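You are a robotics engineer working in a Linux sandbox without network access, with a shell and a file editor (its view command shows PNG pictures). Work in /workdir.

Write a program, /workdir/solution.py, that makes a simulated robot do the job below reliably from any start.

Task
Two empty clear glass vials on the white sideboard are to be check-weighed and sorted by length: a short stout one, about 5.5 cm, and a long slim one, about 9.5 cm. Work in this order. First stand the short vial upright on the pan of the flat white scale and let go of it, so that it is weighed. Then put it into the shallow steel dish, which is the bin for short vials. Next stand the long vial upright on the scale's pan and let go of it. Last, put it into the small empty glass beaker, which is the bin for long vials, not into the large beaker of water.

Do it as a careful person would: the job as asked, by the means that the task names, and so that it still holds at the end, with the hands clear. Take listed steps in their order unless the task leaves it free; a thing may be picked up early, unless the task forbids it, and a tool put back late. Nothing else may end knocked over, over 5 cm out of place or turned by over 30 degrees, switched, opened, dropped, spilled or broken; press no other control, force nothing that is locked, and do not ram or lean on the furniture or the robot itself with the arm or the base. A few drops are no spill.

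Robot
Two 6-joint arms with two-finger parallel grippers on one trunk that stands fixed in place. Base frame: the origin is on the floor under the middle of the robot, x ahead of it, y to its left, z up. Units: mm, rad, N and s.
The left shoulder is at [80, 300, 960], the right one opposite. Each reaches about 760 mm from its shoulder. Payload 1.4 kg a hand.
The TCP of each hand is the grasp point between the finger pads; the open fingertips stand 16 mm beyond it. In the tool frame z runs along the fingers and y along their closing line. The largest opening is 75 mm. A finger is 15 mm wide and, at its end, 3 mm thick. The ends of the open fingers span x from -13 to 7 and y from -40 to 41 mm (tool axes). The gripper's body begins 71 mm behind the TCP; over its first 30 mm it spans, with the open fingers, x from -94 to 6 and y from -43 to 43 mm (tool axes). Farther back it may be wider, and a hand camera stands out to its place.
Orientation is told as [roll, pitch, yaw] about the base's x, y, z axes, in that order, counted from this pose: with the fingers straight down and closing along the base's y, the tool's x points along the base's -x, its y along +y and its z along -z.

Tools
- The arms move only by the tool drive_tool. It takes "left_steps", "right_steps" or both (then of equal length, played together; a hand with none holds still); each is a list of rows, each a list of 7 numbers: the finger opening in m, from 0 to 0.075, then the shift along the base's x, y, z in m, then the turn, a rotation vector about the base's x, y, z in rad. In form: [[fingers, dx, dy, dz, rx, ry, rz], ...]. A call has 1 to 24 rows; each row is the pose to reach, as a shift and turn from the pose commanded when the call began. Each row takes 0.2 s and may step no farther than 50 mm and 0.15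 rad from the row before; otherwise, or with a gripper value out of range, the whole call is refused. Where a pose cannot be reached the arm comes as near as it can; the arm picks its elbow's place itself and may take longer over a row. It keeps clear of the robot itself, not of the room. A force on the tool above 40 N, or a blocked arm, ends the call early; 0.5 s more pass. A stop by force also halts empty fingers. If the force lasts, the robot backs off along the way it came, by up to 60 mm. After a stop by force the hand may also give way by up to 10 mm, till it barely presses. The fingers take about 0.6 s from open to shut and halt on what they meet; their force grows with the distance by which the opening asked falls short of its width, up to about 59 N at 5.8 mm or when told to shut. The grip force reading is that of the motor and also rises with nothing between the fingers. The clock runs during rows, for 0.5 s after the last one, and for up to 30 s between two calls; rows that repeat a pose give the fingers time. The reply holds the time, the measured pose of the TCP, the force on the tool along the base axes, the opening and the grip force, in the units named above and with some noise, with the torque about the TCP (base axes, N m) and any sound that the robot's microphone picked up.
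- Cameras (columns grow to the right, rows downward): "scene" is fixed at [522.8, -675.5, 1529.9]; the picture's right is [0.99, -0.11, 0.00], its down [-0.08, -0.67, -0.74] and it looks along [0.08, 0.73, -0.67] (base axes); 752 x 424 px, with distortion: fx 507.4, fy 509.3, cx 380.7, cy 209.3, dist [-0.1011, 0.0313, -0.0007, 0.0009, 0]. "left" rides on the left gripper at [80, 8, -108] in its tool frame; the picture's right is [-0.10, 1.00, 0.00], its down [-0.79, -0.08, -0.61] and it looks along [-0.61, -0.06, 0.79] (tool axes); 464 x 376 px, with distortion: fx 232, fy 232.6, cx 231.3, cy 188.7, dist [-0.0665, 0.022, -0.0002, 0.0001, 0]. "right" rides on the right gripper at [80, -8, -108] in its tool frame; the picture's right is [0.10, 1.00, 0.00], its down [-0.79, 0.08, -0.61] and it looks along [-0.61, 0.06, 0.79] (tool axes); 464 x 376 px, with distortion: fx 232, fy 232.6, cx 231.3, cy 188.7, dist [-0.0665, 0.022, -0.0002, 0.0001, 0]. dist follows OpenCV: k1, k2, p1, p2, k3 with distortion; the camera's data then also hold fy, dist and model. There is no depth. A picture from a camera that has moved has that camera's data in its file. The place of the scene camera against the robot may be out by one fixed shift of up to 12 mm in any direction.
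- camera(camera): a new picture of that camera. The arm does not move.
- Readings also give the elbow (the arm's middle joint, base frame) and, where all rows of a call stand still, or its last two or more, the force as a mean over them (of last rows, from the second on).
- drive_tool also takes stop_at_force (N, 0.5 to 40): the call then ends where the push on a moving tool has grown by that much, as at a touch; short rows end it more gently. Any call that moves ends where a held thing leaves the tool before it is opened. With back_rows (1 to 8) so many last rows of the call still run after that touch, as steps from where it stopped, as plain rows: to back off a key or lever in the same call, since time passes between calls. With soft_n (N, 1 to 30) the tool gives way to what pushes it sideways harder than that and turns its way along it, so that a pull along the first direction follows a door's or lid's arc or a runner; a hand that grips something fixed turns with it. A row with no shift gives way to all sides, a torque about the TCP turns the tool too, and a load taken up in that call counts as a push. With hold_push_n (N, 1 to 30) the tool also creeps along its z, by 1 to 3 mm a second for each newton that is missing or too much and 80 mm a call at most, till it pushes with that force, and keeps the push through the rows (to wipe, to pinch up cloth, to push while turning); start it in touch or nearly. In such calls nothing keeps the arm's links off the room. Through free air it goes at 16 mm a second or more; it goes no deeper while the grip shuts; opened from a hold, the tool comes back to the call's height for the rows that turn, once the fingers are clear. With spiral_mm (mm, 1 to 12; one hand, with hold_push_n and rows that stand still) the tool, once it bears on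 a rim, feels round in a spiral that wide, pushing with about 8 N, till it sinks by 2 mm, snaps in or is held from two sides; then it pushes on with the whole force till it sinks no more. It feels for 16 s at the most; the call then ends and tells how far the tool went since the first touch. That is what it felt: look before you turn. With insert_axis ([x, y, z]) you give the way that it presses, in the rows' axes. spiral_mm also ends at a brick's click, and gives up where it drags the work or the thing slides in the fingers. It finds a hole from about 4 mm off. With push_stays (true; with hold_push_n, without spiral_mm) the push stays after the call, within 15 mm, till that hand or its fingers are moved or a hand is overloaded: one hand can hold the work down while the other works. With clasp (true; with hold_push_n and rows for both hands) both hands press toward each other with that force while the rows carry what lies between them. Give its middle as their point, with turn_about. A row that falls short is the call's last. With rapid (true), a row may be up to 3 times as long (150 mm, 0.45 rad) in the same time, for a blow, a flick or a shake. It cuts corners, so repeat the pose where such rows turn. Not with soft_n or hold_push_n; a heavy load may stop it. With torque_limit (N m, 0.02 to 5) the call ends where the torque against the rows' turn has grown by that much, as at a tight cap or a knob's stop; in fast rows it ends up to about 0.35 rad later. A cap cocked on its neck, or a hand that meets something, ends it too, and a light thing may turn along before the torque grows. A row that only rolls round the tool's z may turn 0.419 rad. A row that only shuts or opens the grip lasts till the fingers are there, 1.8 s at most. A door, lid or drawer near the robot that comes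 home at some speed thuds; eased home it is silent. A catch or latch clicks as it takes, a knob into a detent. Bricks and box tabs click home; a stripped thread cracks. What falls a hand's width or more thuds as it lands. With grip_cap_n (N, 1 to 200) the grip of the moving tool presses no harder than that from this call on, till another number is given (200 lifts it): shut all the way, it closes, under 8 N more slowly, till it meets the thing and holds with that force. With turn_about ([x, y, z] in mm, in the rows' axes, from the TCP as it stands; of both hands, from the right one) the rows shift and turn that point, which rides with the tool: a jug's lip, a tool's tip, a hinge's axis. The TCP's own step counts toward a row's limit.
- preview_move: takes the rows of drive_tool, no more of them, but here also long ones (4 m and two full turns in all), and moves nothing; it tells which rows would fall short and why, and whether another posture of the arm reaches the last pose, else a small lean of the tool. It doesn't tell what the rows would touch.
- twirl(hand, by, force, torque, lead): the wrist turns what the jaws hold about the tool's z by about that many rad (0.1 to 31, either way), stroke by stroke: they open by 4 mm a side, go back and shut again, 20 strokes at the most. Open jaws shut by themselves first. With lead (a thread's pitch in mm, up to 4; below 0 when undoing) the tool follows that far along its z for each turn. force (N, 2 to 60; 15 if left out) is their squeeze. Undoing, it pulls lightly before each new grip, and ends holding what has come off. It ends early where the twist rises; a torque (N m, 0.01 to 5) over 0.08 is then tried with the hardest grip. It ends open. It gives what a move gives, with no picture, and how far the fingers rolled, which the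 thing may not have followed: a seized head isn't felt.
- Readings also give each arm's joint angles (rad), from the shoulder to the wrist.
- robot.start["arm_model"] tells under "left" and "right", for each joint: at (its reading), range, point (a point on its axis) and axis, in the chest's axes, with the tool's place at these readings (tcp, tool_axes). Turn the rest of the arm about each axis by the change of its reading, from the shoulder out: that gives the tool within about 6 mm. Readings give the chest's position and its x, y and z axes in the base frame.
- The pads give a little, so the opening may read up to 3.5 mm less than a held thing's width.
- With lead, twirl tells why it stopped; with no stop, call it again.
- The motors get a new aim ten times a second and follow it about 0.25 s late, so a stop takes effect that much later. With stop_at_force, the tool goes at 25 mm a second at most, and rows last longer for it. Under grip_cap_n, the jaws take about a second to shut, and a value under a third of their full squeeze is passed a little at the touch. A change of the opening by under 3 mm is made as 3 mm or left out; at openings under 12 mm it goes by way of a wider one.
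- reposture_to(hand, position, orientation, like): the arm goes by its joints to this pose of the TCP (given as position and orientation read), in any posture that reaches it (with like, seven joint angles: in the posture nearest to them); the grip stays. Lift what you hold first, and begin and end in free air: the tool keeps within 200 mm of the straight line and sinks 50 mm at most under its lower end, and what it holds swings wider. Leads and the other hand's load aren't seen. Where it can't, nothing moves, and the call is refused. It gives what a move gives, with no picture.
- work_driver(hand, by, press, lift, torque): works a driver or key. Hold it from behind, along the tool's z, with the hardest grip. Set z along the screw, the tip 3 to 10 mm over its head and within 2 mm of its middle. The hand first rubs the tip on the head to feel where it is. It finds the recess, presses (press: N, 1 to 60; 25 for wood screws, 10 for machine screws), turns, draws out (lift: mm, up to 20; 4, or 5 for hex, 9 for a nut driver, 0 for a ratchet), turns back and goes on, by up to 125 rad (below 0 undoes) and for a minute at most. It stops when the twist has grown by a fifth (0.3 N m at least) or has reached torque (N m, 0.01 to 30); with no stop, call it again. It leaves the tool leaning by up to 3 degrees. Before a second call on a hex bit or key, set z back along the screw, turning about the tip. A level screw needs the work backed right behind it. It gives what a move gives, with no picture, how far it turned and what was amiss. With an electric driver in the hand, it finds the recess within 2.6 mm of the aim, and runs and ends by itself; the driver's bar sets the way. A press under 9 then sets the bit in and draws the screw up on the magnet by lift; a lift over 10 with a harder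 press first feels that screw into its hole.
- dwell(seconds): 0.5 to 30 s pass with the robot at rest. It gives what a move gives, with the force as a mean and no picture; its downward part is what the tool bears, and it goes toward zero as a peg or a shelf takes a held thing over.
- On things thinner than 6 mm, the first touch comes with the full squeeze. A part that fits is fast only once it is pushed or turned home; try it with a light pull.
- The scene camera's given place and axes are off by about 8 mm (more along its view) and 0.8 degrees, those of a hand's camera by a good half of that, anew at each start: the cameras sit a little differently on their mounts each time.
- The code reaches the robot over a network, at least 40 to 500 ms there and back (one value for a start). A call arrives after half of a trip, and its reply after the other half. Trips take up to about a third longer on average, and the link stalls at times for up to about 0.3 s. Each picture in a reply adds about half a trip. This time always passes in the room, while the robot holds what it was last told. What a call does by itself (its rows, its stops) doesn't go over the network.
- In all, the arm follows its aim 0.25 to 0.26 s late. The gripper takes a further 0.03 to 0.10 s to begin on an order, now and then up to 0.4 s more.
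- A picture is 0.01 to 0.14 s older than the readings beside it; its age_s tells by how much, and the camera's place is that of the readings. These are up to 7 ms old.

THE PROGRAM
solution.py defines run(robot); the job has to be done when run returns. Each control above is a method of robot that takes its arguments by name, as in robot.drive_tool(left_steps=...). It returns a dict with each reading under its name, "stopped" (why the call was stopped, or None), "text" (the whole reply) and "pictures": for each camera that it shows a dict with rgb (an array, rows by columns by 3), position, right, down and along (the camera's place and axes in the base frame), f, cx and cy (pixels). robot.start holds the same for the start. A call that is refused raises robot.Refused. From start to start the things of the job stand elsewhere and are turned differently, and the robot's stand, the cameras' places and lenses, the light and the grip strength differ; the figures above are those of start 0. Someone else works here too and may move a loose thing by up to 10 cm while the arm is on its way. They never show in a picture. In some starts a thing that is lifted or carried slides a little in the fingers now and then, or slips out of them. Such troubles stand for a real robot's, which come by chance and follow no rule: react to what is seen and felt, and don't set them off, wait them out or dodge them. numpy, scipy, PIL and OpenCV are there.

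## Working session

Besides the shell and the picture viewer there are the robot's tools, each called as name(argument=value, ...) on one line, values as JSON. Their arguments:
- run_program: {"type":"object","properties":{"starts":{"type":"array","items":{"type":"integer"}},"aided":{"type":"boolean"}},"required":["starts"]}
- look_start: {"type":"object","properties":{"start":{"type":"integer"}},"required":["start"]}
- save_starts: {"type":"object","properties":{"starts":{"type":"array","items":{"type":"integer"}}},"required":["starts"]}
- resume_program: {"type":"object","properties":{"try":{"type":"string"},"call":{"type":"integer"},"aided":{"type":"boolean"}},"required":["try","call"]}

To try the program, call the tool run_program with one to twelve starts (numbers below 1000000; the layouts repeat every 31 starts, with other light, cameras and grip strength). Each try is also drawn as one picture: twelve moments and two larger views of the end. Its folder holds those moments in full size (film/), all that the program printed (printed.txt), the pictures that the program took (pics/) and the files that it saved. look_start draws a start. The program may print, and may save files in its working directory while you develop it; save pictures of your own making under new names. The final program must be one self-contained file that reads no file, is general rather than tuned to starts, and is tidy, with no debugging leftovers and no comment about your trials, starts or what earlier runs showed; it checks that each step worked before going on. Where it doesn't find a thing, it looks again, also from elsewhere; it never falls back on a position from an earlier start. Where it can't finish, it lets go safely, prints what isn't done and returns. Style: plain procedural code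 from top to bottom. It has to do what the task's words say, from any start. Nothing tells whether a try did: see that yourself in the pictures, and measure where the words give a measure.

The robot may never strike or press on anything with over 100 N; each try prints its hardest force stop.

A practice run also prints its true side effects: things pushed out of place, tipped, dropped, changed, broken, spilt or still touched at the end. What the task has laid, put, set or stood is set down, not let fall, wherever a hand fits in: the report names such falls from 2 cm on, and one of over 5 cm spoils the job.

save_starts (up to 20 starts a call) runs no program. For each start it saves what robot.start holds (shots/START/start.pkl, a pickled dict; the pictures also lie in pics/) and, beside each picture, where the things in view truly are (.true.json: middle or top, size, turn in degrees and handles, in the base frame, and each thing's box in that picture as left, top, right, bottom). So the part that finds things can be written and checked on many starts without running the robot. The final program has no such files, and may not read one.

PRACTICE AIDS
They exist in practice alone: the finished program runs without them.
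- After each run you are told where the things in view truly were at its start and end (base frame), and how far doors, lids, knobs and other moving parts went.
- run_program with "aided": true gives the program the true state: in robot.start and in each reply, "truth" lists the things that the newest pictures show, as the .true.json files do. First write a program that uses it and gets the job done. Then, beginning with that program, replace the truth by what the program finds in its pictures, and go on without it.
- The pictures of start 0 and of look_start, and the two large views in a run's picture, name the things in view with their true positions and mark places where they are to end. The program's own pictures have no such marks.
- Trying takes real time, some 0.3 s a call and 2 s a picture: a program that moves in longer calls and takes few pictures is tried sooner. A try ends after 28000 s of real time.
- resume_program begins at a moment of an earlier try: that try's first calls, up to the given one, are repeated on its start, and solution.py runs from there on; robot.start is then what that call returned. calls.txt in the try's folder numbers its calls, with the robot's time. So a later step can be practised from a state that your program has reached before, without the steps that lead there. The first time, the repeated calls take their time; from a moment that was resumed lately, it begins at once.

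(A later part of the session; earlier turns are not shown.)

View /tmp/m.png

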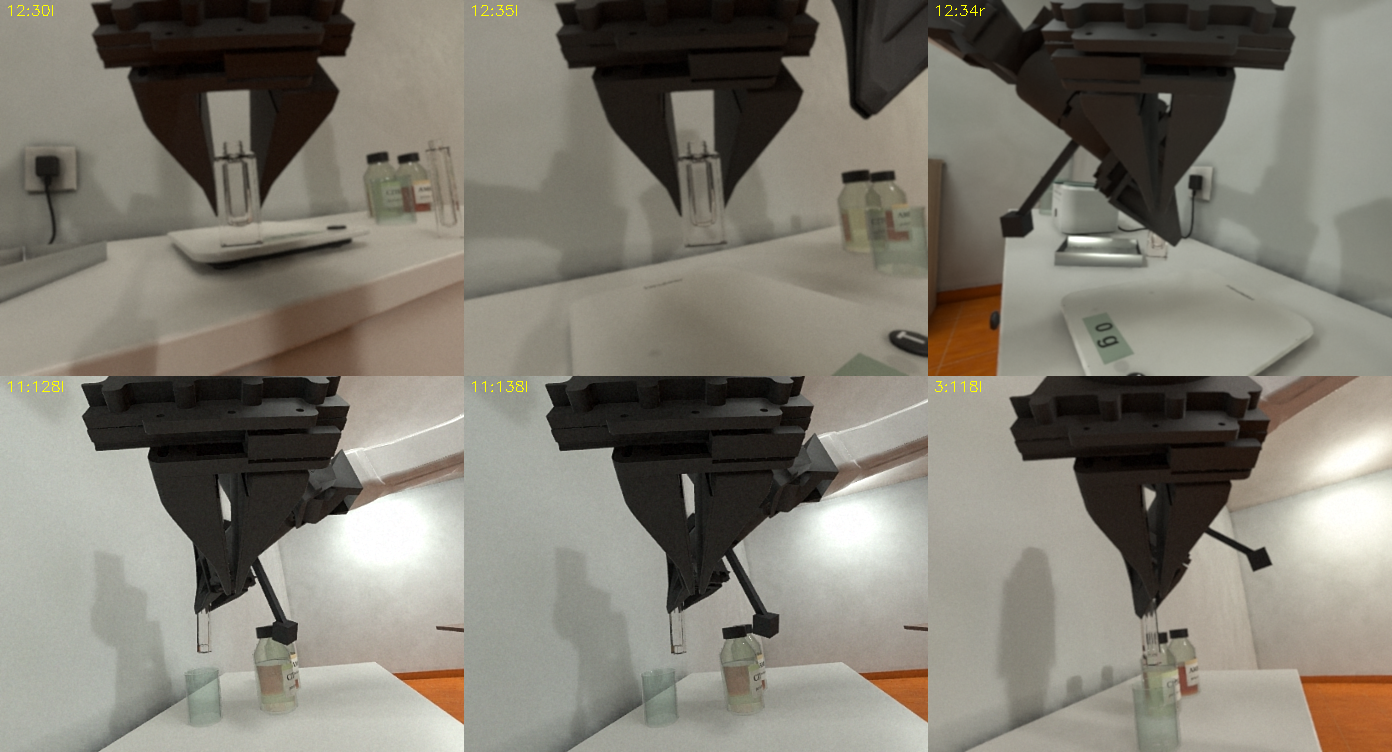

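```bash
cd /workdir; wc -l src/*.py; cat src/00_head.py src/10_arm.py
```

```text
   59 src/00_head.py
  184 src/10_arm.py
   82 src/20_cam.py
  244 src/30_find.py
  113 src/35_cal.py
  253 src/40_plan.py
  289 src/50_job.py
 1224 total
"""Check-weigh two glass vials and sort them by length.

The hand cameras survey the sideboard, which also calibrates each hand.  Every vial is then taken
from the side, stood on the scale, let go, taken again and set into its bin.  Lengths are in mm and
angles in rad; places are in the base frame unless a comment says otherwise.
"""
import re
from types import SimpleNamespace

import cv2
import numpy as np
from scipy import ndimage
from scipy.optimize import least_squares
from scipy.spatial.transform import Rotation

DEG = np.pi / 180
UP = np.array([0.0, 0.0, 1.0])
HANDS = ("left", "right")
OTHER = {"left": "right", "right": "left"}
SIDE = {"left": 1, "right": -1}

# The furniture and the things on it.
TABLE_Z, TABLE_DEPTH = 800.0, 412.0
FRONT_NEAREST, FRONT_FARTHEST = 400.0, 620.0  # the range in which the sideboard's front edge is sought
PAN_Z, PAN_AHEAD = 818.0, 18.0
DISH_FLOOR_Z, DISH_RIM_Z = 804.0, 822.0
BEAKER_FLOOR_Z, BEAKER_RIM_Z, BEAKER_RADIUS = 803.0, 872.0, 25.5
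VIALS = {
    "short vial": SimpleNamespace(width=21.0, shoulder=45.0, length=55.0, tipping=21 * DEG, grips=(27.0, 32.0, 37.0)),
    "long vial": SimpleNamespace(width=18.0, shoulder=85.5, length=94.0, tipping=10.5 * DEG, grips=(57.0, 70.0)),
}
STEPS = (("short vial", "scale"), ("short vial", "dish"), ("long vial", "scale"), ("long vial", "beaker"))
# Upright prisms that the hands keep clear of: half length, half width, rounding, top.
SHAPES = {
    "scale": (92, 67, 18, PAN_Z + 2),
    "cleaner": (66, 90, 12, 925),
    "bottle": (0, 0, 31, 927),
    "second bottle": (0, 0, 31, 927),
    "dish": (70, 50, 0, DISH_RIM_Z),
    "beaker": (0, 0, 30, BEAKER_RIM_Z),
    "long vial": (0, 0, 13, TABLE_Z + 94),
    "short vial": (0, 0, 15, TABLE_Z + 55),
}
CLUTTER = {"bottle", "second bottle"}  # against these, clear glass is hard to make out

# The arm.
SHOULDER_Z, UPPER_ARM, FOREARM, ELBOW_BEND, WRIST_LINK = 960.0, 264.0, 252.2, 0.2402, 73.9
WRIST_IN_TOOL = np.array([-43.5, 0.0, -166.5])
JOINT_LOW = np.array([-2.5, -1.53, 0.03, -1.53, -1.53, -2.05])
JOINT_HIGH = np.array([2.5, 2.05, 3.05, 1.53, 1.53, 2.05])
JOINT_SAG = np.array([0.0, 0.75, 1.0, 0.0, 0.0, 0.0]) * DEG  # how far the joints usually lie from their readings
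JOINT_SCATTER = np.array([0.6, 0.4, 0.5, 3.5, 3.5, 3.5]) * DEG
FINGERS_DOWN = np.diag([-1.0, 1.0, -1.0])
CAMERA_LEVEL = 52.4 * DEG  # the pitch at which a hand camera looks level
WIDE_OPEN = 75.0
GRIP_FORCE = 25
STAND_OFF = 55.0
LIFT = 26.0  # how far a carried vial's foot stays above what it is taken from or brought to
IMPOSSIBLE = 100.0
# ---------------------------------------------------------------- kinematics and motion

def heading(angle):
    """Level unit vector(s) at an angle from the base's x."""
    return np.stack([np.cos(angle), np.sin(angle), np.zeros(np.shape(angle))], -1)


def spin(rotvec):
    return Rotation.from_rotvec(rotvec).as_matrix()


def turn_between(start, end):
    return Rotation.from_matrix(end @ start.T).as_rotvec()


def tool_axes(pitch, yaw):
    """Axes of a tool that points along yaw, raised by pitch from straight down, closing level."""
    pitch, yaw = np.broadcast_arrays(pitch, yaw)
    sin, cos, ahead = np.sin(pitch)[..., None], np.cos(pitch)[..., None], heading(yaw)
    return np.stack([-cos * ahead - sin * UP, heading(yaw + np.pi / 2), sin * ahead - cos * UP], -1)


def arm_foot(hand):
    return np.array([60.0, 300.0 * SIDE[hand], 0.0])


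def bearing(origin, point):
    offset = np.asarray(point)[..., :2] - origin[:2]
    return np.arctan2(offset[..., 1], offset[..., 0])


def joint_angles(hand, position, axes, offsets=0.0):
    """Joint readings for tool pose(s), and the reach that is left there (below 0: out of reach)."""
    wrist = position + axes @ WRIST_IN_TOOL - arm_foot(hand)
    swing = np.arctan2(wrist[..., 1], wrist[..., 0])
    along, across = (np.einsum("...i,...ij->...j", heading(a), axes) for a in (swing, swing + np.pi / 2))
    slope = np.arctan2(along[..., 2], axes[..., 2, 2]) % (2 * np.pi)
    out = np.hypot(wrist[..., 0], wrist[..., 1]) - 20 - WRIST_LINK * np.sin(slope)
    rise = wrist[..., 2] - SHOULDER_Z - WRIST_LINK * np.cos(slope)
    span = np.hypot(out, rise)
    bend = np.arccos(np.clip((span ** 2 - UPPER_ARM ** 2 - FOREARM ** 2) / (2 * UPPER_ARM * FOREARM), -1, 1))
    shoulder = np.arctan2(out, rise) - np.arctan2(FOREARM * np.sin(bend), UPPER_ARM + FOREARM * np.cos(bend))
    elbow = bend + ELBOW_BEND
    joints = np.stack([swing, shoulder, elbow, slope - shoulder - elbow,
                       np.arcsin(across[..., 2]), np.arctan2(across[..., 0], across[..., 1])], -1) - offsets
    to_stops = np.minimum(joints - JOINT_LOW, JOINT_HIGH - joints).min(-1)
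    return joints, np.minimum(UPPER_ARM + FOREARM - span, 200 * to_stops)


def tool_pose(hand, joints):
    swing, shoulder, elbow, wrist, sideways, roll = joints
    slopes = np.array([shoulder, shoulder + elbow - ELBOW_BEND, shoulder + elbow + wrist])
    links = np.array([UPPER_ARM, FOREARM, WRIST_LINK])
    centre = (arm_foot(hand) + (20 + links @ np.sin(slopes)) * heading(swing)
              + (SHOULDER_Z + links @ np.cos(slopes)) * UP)
    axes = tool_axes(np.pi - slopes[2], swing) @ spin([-sideways, 0, 0]) @ spin([0, 0, roll])
    return centre - axes @ WRIST_IN_TOOL, axes


def read_pose(job, hand):
    """The tool's pose as the motors tell it."""
    axes = Rotation.from_euler("xyz", job.reading[hand + "_orientation"]).as_matrix() @ FINGERS_DOWN
    return np.array(job.reading[hand + "_position"], float), axes


def read_joints(job, hand):
    return joint_angles(hand, *read_pose(job, hand))[0]


def corrected_pose(arm, joints, offsets):
    """Where the tool is when its joints lie off their readings.  At the arm's first pose its place reads true."""
    position, axes = tool_pose(arm.hand, joints + offsets)
    return position + anchor_shift(arm, offsets), axes


def anchor_shift(arm, offsets):
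    return tool_pose(arm.hand, arm.first_joints)[0] - tool_pose(arm.hand, arm.first_joints + offsets)[0]


def true_pose(job, hand):
    return corrected_pose(job.arms[hand], read_joints(job, hand), job.arms[hand].offsets)


def solve(job, hand, position, axes):
    """The joint readings at true pose(s) of the tool, and the reach that is left there."""
    arm = job.arms[hand]
    return joint_angles(hand, position - anchor_shift(arm, arm.offsets), axes, arm.offsets)


def between(poses, step):
    """The poses along straight lines through the given ones, at most a step apart."""
    positions, turned = [], []
    for (start, start_axes), (end, end_axes) in zip(poses, poses[1:]):
        turn = turn_between(start_axes, end_axes)
        count = int(max(np.linalg.norm(end - start) / step, np.linalg.norm(turn) / min(0.1, step / 200))) + 1
        for share in np.arange(1, count + 1) / count:
            positions.append(start + share * (end - start))
            turned.append(spin(share * turn) @ start_axes)
    return np.array(positions), np.array(turned)


def play(job, hand, aims, **options):
    """Send poses to the arm as rows, and keep track of its aim.  Tells whether all of them were played."""
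    arm = job.arms[hand]
    for first in range(0, len(aims), 24):
        batch = aims[first:first + 24]
        rows = [[arm.opening / 1000, *((position - arm.aim[0]) / 1000).tolist(),
                 *turn_between(arm.aim[1], axes).tolist()] for position, axes in batch]
        job.reading = job.robot.drive_tool(**{hand + "_steps": rows}, **options)
        short = re.search(r"out of reach.*?\(row (\d+).*?short by ([\d.]+) mm", job.reading["text"])
        if job.reading["stopped"]:
            arm.aim, arm.way = read_pose(job, hand), np.zeros(6)
        elif short and float(short[2]) < 1:
            arm.aim = batch[int(short[1]) - 1][0], read_pose(job, hand)[1]
        elif "out of reach" in job.reading["text"]:
            joints = read_joints(job, hand)
            arm.aim = tool_pose(hand, joints + friction_lag(joints, arm.way))
        else:
            arm.aim = batch[-1]
            continue
        return False
    return True


def friction_lag(joints, way):
    """How far friction keeps the joints behind their aim, for their ways of turning from -1 to 1."""
    band = np.array([0.12, 0.45 + 0.6 * np.sin(max(joints[1], 0)), 0.45, 0.35, 0.3, 0.3])
    return (band * way - [0, 0.1, 0.12, 0.05, 0, 0]) * DEG


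def paced(path, step):
    """A path of joint angles, split up so that no joint turns fast and the arm comes to rest gently."""
    rows = [path[0]]
    for start, end in zip(path, path[1:]):
        count = int(abs(end - start).max() / (step * DEG / 5)) + 1
        rows += list(np.linspace(start, end, count + 1)[1:])
    return rows[1:-1] + [rows[-2] + share * (rows[-1] - rows[-2]) for share in (0.55, 0.85, 1)]


def move(job, hand, poses, step=30.0):
    """Take the tool through true poses, leading each joint by what its friction holds it back."""
    arm = job.arms[hand]
    joints = read_joints(job, hand)
    surplus = joint_angles(hand, *arm.aim)[0] - joints - friction_lag(joints, arm.way)
    aims, last = [], arm.aim
    path = solve(job, hand, *between([true_pose(job, hand)] + poses, step))[0]
    for wanted in paced([joints, *path], step):
        way = np.clip(arm.way + (wanted - joints) / (0.3 * DEG), -1, 1)
        surplus *= np.exp(-np.linalg.norm(wanted - joints) / (12 * DEG) - 1.5 * abs(way - arm.way).max())
        joints, arm.way = wanted, way
        aim = tool_pose(hand, joints + friction_lag(joints, way) + surplus)
        if np.linalg.norm(aim[0] - last[0]) > 48 or np.linalg.norm(turn_between(last[1], aim[1])) > 0.14:
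            aims += zip(*between([last, aim], 30))
        else:
            aims.append(aim)
        last = aim
    return play(job, hand, aims + [last])


def nudge(job, hand, shift):
    """Shift the arm's aim a little, without a lead for friction."""
    position, axes = job.arms[hand].aim
    return play(job, hand, [(position + share * np.clip(shift, -9, 9), axes) for share in (0.6, 1, 1)])


def settle(job, hand, position):
    """Nudge the tool sideways and down onto a place that it has come near.  Gives the shift that remains.

    Friction makes small moves along the arm or upward erratic, so these are left out.
    """
    across = heading(bearing(arm_foot(hand), position) + np.pi / 2)
    for _ in range(3):
        error = position - true_pose(job, hand)[0]
        if abs(error @ across) < 2 and error[2] > -3:
            break
        nudge(job, hand, (error @ across) * across + min(error[2], 0) * UP)
    return position - true_pose(job, hand)[0]


def set_fingers(job, hand, opening, rows=2, **options):
    """Change the opening with the arm at rest.  Gives the width that the fingers reach."""
    job.arms[hand].opening = float(opening)
    play(job, hand, [job.arms[hand].aim] * rows, **options)
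    return job.reading[hand + "_grip_width"]
```

```bash
cd /workdir; cat src/20_cam.py src/30_find.py
```

```text
# ---------------------------------------------------------------- pictures

def blur(image, sigma):
    return cv2.GaussianBlur(image, (0, 0), sigma)


def grain(light):
    """How plain an image is, edges aside; and its edges as vectors at twice their angle, at most 1 long."""
    down, across = np.gradient(light)
    xx, xy, yy = (blur(product, 1.2) for product in (across * across, across * down, down * down))
    least = np.sqrt(np.maximum((xx + yy) / 2 - np.hypot((xx - yy) / 2, xy), 0))
    return -least, np.array([xx - yy, 2 * xy]) / (xx + yy + 0.02 ** 2)


def free_of_hands(job, view):
    """A map that is 1 wherever neither of the dark grippers hides the room."""
    dark = view.light < np.percentile(view.light, 65) - 0.62
    _, parts = cv2.connectedComponents(cv2.morphologyEx(dark.astype(np.uint8), cv2.MORPH_OPEN, np.ones((3, 3))))
    other = OTHER[view.arm.hand]
    position, axes = true_pose(job, other)
    marks = project(view, position + hand_spheres(other, job.reading[other + "_grip_width"])[:, :3] @ axes.T)
    labels = np.r_[parts[-25:, 190:275].ravel(), sample(np.float32(parts), marks.round())]
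    hands = cv2.morphologyEx(np.isin(parts, labels[labels > 0]).astype(np.uint8), cv2.MORPH_CLOSE, np.ones((5, 5)))
    return 1 - cv2.dilate(hands, np.ones((5, 5))).astype(np.float32)


def make_view(job, hand, picture):
    """A hand camera's picture as maps that depend little on the light, with the pose it was taken in."""
    logs = np.log(blur(picture["rgb"].astype(np.float32), 0.6) + 8)
    light, redness = logs.mean(2), blur(logs[..., 0] - logs[..., 1], 0.8)
    left, _, right = np.linalg.svd(np.array([picture["right"], picture["down"], picture["along"]], float).T)
    position, axes = read_pose(job, hand)
    plainness, edges = grain(light)
    view = placed(SimpleNamespace(
        arm=job.arms[hand], picture=picture, joints=read_joints(job, hand), light=light, plainness=plainness,
        edges=edges, redness=redness, greenness=-redness, warmth=logs[..., 0] - logs[..., 2],
        lens_position=(np.array(picture["position"]) - position) @ axes, lens_axes=axes.T @ left @ right),
        job.arms[hand].offsets)
    view.free = free_of_hands(job, view)
    return view


def look(job, hand):
    return make_view(job, hand, job.robot.camera(camera=hand)["pictures"][hand])


def placed(view, offsets):
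    """The view with its camera where it truly is, given the offsets of the arm's joints."""
    position, axes = corrected_pose(view.arm, view.joints, offsets)
    eye = position + axes @ (view.lens_position + view.arm.mount)
    return SimpleNamespace(**{**vars(view), "eye": eye, "axes": axes @ view.lens_axes})


def to_pixels(view, rays):
    """Pixels of directions in the camera's axes; far outside the picture for what it cannot see."""
    picture = view.picture
    depth = np.maximum(rays[..., 2], 1e-3)
    x, y = np.clip(rays[..., 0] / depth, -2, 2), np.clip(rays[..., 1] / depth, -2, 2)
    square = np.minimum(x * x + y * y, 2)
    bend = 1 + square * (picture["dist"][0] + square * picture["dist"][1])
    return np.stack([picture["f"] * bend * x + picture["cx"], picture["fy"] * bend * y + picture["cy"]], -1)


def project(view, points):
    return to_pixels(view, (points - view.eye.astype(points.dtype)) @ view.axes.astype(points.dtype))


def sample(image, pixels):
    """An image's values at pixels of any array shape; zero outside of it."""
    flat = np.asarray(pixels, np.float32).reshape(-1, 2)
    padded = np.resize(flat, (len(flat) // 1000 + 1, 1000, 2))
    return cv2.remap(image, padded, None, cv2.INTER_LINEAR).ravel()[:len(flat)].reshape(pixels.shape[:-1])


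def grid(*ranges):
    """All combinations of the ranges' values, one in each row."""
    return np.stack(np.meshgrid(*ranges, indexing="ij"), -1).reshape(-1, len(ranges)).astype(float)


def spread(half, step):
    count = int(round(half / step))
    return step * np.arange(-count, count + 1)
# ---------------------------------------------------------------- finding things by their outlines

def outline(rows, image, soft=None, calm=0.5, blunt=1.0):
    """An outline whose inside is lower in one of a view's images by 'soft' or more, and whose outside is calm.

    A row holds a point, its outward normal and its weight.  'blunt' widens the tolerance.
    """
    rows = np.array(rows, np.float32)
    return SimpleNamespace(points=rows[:, :3], normals=rows[:, 3:6], weights=rows[:, 6] / rows[:, 6].sum(),
                           image=image, soft=soft, calm=calm, blunt=blunt)


def rectangle_rows(half_length, half_width, height, count, x=0.0):
    shares = np.linspace(-0.8, 0.8, count)
    return [row for side in (-1, 1) for share in shares
            for row in ([x + side * half_length, share * half_width, height, side, 0, 0, 1],
                        [x + share * half_length, side * half_width, height, 0, side, 0, 1])]


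def side_rows(radius, heights, weight=1.0):
    return [[0, side * radius, height, 0, side, 0, weight] for side in (-1, 1) for height in heights]


def end_rows(radius, height, shares, way, weight=1.0):
    """Points on the upper (way 1) or the lower (way -1) arc of a column's silhouette."""
    return [[way * radius * np.sqrt(1 - share ** 2), side * share * radius, height, 0.6 * way, 0, 0.8 * way, weight]
            for side in (-1, 1) for share in shares]


def column_rows(radius, bottom, top):
    return (side_rows(radius, np.linspace(bottom + 3, top - 3, 7))
            + end_rows(radius, top, (0.2, 0.6), 1) + end_rows(radius, bottom, (0.2, 0.6), -1))


def vial_rows(vial, radius):
    return (side_rows(radius, np.linspace(8, vial.shoulder - 2, 8), 1.25)
            + end_rows(radius, vial.shoulder + 1, (0.7, 0.88), 1, 1.5) + end_rows(radius, 1, (0.45,), -1, 0.5)
            + side_rows(5, vial.length - np.array([0, 3])) + end_rows(5, vial.length + 1, (0.4,), 1, 1.5))


def looks(name, close=False):
    """How a thing looks: its cues, each a list of outlines of which the best counts.

    With them come the step of a search for it and the score from which a find is sure.  Heights count from
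    what the thing stands on.  The outlines of round things are silhouettes, with x away from the camera.
    """
    if name in VIALS:
        # A square vial is wider when a corner faces the camera.  The room that it refracts makes it busy and warm.
        vial = VIALS[name]
        widths = vial.width * np.array([1.02, 1.2, 1.38] if close else [1.2])
        body = column_rows(0.55 * vial.width, 2, vial.length - 3)
        cues, step, sure = [[outline(vial_rows(vial, width / 2), "light", 0.06) for width in widths],
                            [outline(body, "plainness", 0.012, blunt=2.4)],
                            [outline(body, "greenness", 0.03, blunt=2.4)]], 4, 0.18
    elif name == "scale":
        turns = heading(np.arange(8) * np.pi / 4)
        button = np.c_[[-86, -55, 19.7] + 9.5 * turns, turns, np.ones(8)]
        cues, step, sure = [[outline(rectangle_rows(12, 30, 18.3, 3, -85), "redness", 0.06, 0.3, 1.5)],
                            [outline(button, "light", 0.6, 0.3, 1.5)]], 3, 0.4
    else:
        shape, step, sure = {
            "dish": (outline(rectangle_rows(70, 50, DISH_RIM_Z - TABLE_Z, 6) + rectangle_rows(69, 49, 2, 3), "edges"), 7, 0.55),
            "beaker": (outline(column_rows(BEAKER_RADIUS, 0, BEAKER_RIM_Z - TABLE_Z), "redness", 0.03, blunt=2), 5, 0.35),
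            "bottle": (outline(column_rows(20, 109, 127), "light", 0.8, 0.3), 6, 0.2),
            "cleaner": (outline(rectangle_rows(64, 88, 120, 5), "redness", 0.12, 0.3, 1.3), 7, 0.2),
        }[name.replace("second ", "")]
        cues = [[shape]]
    return SimpleNamespace(cues=cues, step=step, sure=sure, round=name not in ("scale", "dish", "cleaner"))


def match(view, shape, feet, frames, reach):
    """For an outline stood at many places: how clearly it shows, and what share of it is in sight.

    'frames' holds its axes at each place, in rows, and 'reach' the tolerance there in pixels.
    """
    local = shape.points.copy()
    local[:, 0] *= np.sign((view.eye - feet.mean(0)) @ frames[0, 2] - local[:, 2])
    points, normals = feet[:, None] + local @ frames, shape.normals @ frames
    pixels = project(view, points)
    outward = project(view, points + normals) - pixels
    outward *= shape.blunt * reach[:, None, None] / np.maximum(np.linalg.norm(outward, axis=-1, keepdims=True), 1e-6)
    probes = [pixels + steps * outward for steps in (-0.7, 1.0, 2.6)]
    inside, outside, beyond = (sample(getattr(view, shape.image), probe) for probe in probes)
    seen = (sample(view.free, probes[0]) > 0.99) & (sample(view.free, probes[2]) > 0.99)
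    clear = np.tanh((outside - inside) / shape.soft) - shape.calm * np.tanh(abs(beyond - outside) / shape.soft)
    return (clear * seen) @ shape.weights, seen @ shape.weights


def match_edges(view, shape, feet, frames, reach):
    """The same for an outline of straight, level edges, whichever of their sides is the darker one."""
    points = feet[:, None] + shape.points @ frames
    pixels = project(view, points)
    along = project(view, points + np.cross(frames[:1, 2], shape.normals @ frames[0])) - pixels
    along /= np.maximum(np.linalg.norm(along, axis=-1, keepdims=True), 1e-6)
    across = along[..., ::-1] * [-1, 1] * reach[:, None, None]
    twice = along[..., 1] ** 2 - along[..., 0] ** 2, -2 * along[..., 0] * along[..., 1]
    clear = np.max([sum(sample(part, pixels + steps * across) * share for part, share in zip(view.edges, twice))
                    for steps in (-0.5, 0, 0.5)], 0)
    seen = sample(view.free, pixels) > 0.99
    return (clear * seen) @ shape.weights, seen @ shape.weights


def clarity(view, name, feet, step, yaw=0.0, up=UP):
    """How clearly a thing shows at each of many places a step apart, and what share of it is in sight."""
    thing, rays = looks(name, close=step <= 2), feet - view.eye
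    side = np.cross(up, rays if thing.round else np.tile(heading(yaw), (len(feet), 1)))
    side /= np.linalg.norm(side, axis=1, keepdims=True)
    frames = np.float32(np.stack([np.cross(side, up), side, np.tile(up, (len(feet), 1))], 1))
    reach = np.float32(np.maximum(1.3, view.picture["f"] * max(1.4, 0.7 * step) / np.linalg.norm(rays, axis=1)))
    return np.mean([np.max([(match_edges if shape.image == "edges" else match)(view, shape, np.float32(feet), frames, reach)
                            for shape in cue], 0) for cue in thing.cues], 0)


def prism_of(job, name):
    return np.r_[job.things[name], SHAPES[name]]


def floor_at(job, points):
    """The height of what a vial would stand on at given places."""
    floors = np.full(np.shape(points)[:-1], TABLE_Z)
    for name, floor in (("scale", PAN_Z), ("dish", DISH_FLOOR_Z), ("beaker", BEAKER_FLOOR_Z)):
        if name in job.things:
            floors = np.where(outline_gap(points, prism_of(job, name)) < 0, floor, floors)
    return floors


def barred(job, name, feet):
    """Which places a thing cannot stand at, for the other things that are known."""
    taken = np.zeros(len(feet), bool)
    for other in job.things.keys() - {name} - (set() if name in VIALS else VIALS.keys()):
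        gap = outline_gap(feet, prism_of(job, other))
        inside = gap < min(SHAPES[name][:2]) + SHAPES[name][2] - 10
        if name in VIALS and other == "dish":
            inside &= gap > -8
        elif name in VIALS and other == "scale":
            inside &= (gap > -8) | ((feet - prism_of(job, other)[:3]) @ heading(job.things[other][2]) < -55)
        taken |= inside
    return taken


def search(job, views, name, xs, ys, yaws=(0.0,)):
    """Where on a grid the views agree best on an upright thing: its x, y and yaw, and how clear it is there."""
    feet = grid(xs, ys, [TABLE_Z])
    if name in VIALS:
        feet[:, 2] = floor_at(job, feet)
    taken, best = barred(job, name, feet), (None, -np.inf)
    for yaw in yaws:
        scores = np.array([clarity(view, name, feet, xs[1] - xs[0], yaw) for view in views])
        clear = scores[:, 0].reshape(-1, len(xs), len(ys))
        if len(views) > 1:
            clear = (clear + ndimage.maximum_filter(clear, (1, 3, 3))) / 2
        total = np.where(taken, -1, clear.sum(0).ravel() / (0.7 * scores[:, 1].sum(0) + 0.3 * len(views)))
        if total.max() > best[1]:
            best = (np.r_[feet[total.argmax(), :2], yaw], total.max())
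    return best


def possible_yaws(name):
    return np.arange(0, 180, 9) * DEG if name == "dish" else (0.0,)


def find(job, views, name):
    """Seek a thing all over the sideboard.  Tells whether it was found."""
    thing = looks(name)
    place, score = search(job, views, name, job.front + np.arange(0, TABLE_DEPTH - 15, thing.step),
                          spread(700, thing.step), possible_yaws(name))
    if score > thing.sure:
        job.things[name] = place
    return score > thing.sure


def pin_down(job, views, name, place):
    """A thing's exact place near a rough one, and how clear it is there."""
    x, y, yaw = place
    return search(job, views, name, x + spread(13.5, 1.5), y + spread(13.5, 1.5),
                  (0.0,) if looks(name).round else yaw + spread(8 * DEG, 2 * DEG))


def relocate(job, views, name):
    """Seek a thing at and around its last place, as it may have been moved.  Tells whether it was found."""
    thing, last = looks(name), job.things[name]
    around, _ = search(job, views, name, last[0] + spread(125, thing.step), last[1] + spread(125, thing.step),
                       possible_yaws(name))
    place, score = pin_down(job, views, name, last)
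    elsewhere, other_score = pin_down(job, views, name, around)
    if other_score > score + 0.05:
        place, score = elsewhere, other_score
    if score > thing.sure:
        job.things[name] = place
    return score > thing.sure


def sight(job, view, name):
    """From a level look at a vial close by: how far it stands aside of its place, and how clear it is there."""
    foot = foot_of(job, name)
    shifts = grid([0], spread(12, 0.75), spread(6, 1.5)) @ spin(bearing(view.eye, foot) * UP).T
    clear, seen = clarity(view, name, foot + shifts, 1)
    scores = clear / (0.7 * seen + 0.3) - 0.0003 * (shifts ** 2).sum(1)
    return shifts[scores.argmax()] * [1, 1, 0], scores.max()


def foot_of(job, name):
    return np.r_[job.things[name][:2], floor_at(job, job.things[name])]


def tool_plane(pitch):
    """The directions ahead and up, in the axes of a tool that is raised by a pitch."""
    return np.array([upright_in_tool(pitch + np.pi / 2), upright_in_tool(pitch)])


def measure_lean(job, held, view):
    """From a view from the side: the pitch at which the held vial is upright, and how far ahead of the TCP it is.

    The vial's edges all run along its axis, so they add up best when the picture is averaged that way.
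    """
    position, axes = true_pose(job, held.hand)
    heights = np.arange(held.foot @ upright_in_tool(held.pitch) + 1, -4)
    leans, aheads, strengths = spread(40 * DEG, DEG), spread(33, 0.6), []
    for lean in leans:
        plane = tool_plane(held.pitch + lean) @ axes.T
        pixels = project(view, position + grid(aheads, heights) @ plane).reshape(len(aheads), len(heights), 2)
        light, free = sample(view.light, pixels), sample(view.free, pixels) > 0.99
        seen = free[2:] & free[:-2]
        edges = (np.tanh((light[2:] - light[:-2]) / 0.1) * seen).sum(1) ** 2 / (seen.sum(1) + 4)
        strengths.append(ndimage.uniform_filter1d(edges, 2 * int(VIALS[held.name].width) + 3))
    belief = (0.6 + 0.4 * np.exp(-(leans[:, None] / (8 * DEG)) ** 2)) * (abs(aheads[1:-1]) < 18)
    scores = np.array(strengths) * belief
    if scores.max() < 1:
        return held.pitch, held.foot @ tool_plane(held.pitch)[0]
    row, column = np.unravel_index(scores.argmax(), scores.shape)
    pitch = held.pitch + leans[row]
    ahead, up = tool_plane(pitch) @ axes.T
    choices = aheads[column + 1] + spread(9, 0.75)
    clear, _ = clarity(view, held.name, position + np.outer(choices, ahead) + heights[0] * up, 1, up=up)
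    return pitch, choices[clear.argmax()]


def measure_grip(job, held, view):
    """From the hand's own view: how far below the TCP the held vial's foot is, along the vial's axis."""
    position, axes = true_pose(job, held.hand)
    up = upright_in_tool(held.pitch)
    drops = np.arange(-9, 30, 1.0)
    clear, _ = clarity(view, held.name, position + (held.foot - np.outer(drops, up)) @ axes.T, 1, up=axes @ up)
    return drops[(clear + 0.03 * np.exp(-(drops / 4) ** 2)).argmax()] - held.foot @ up
```

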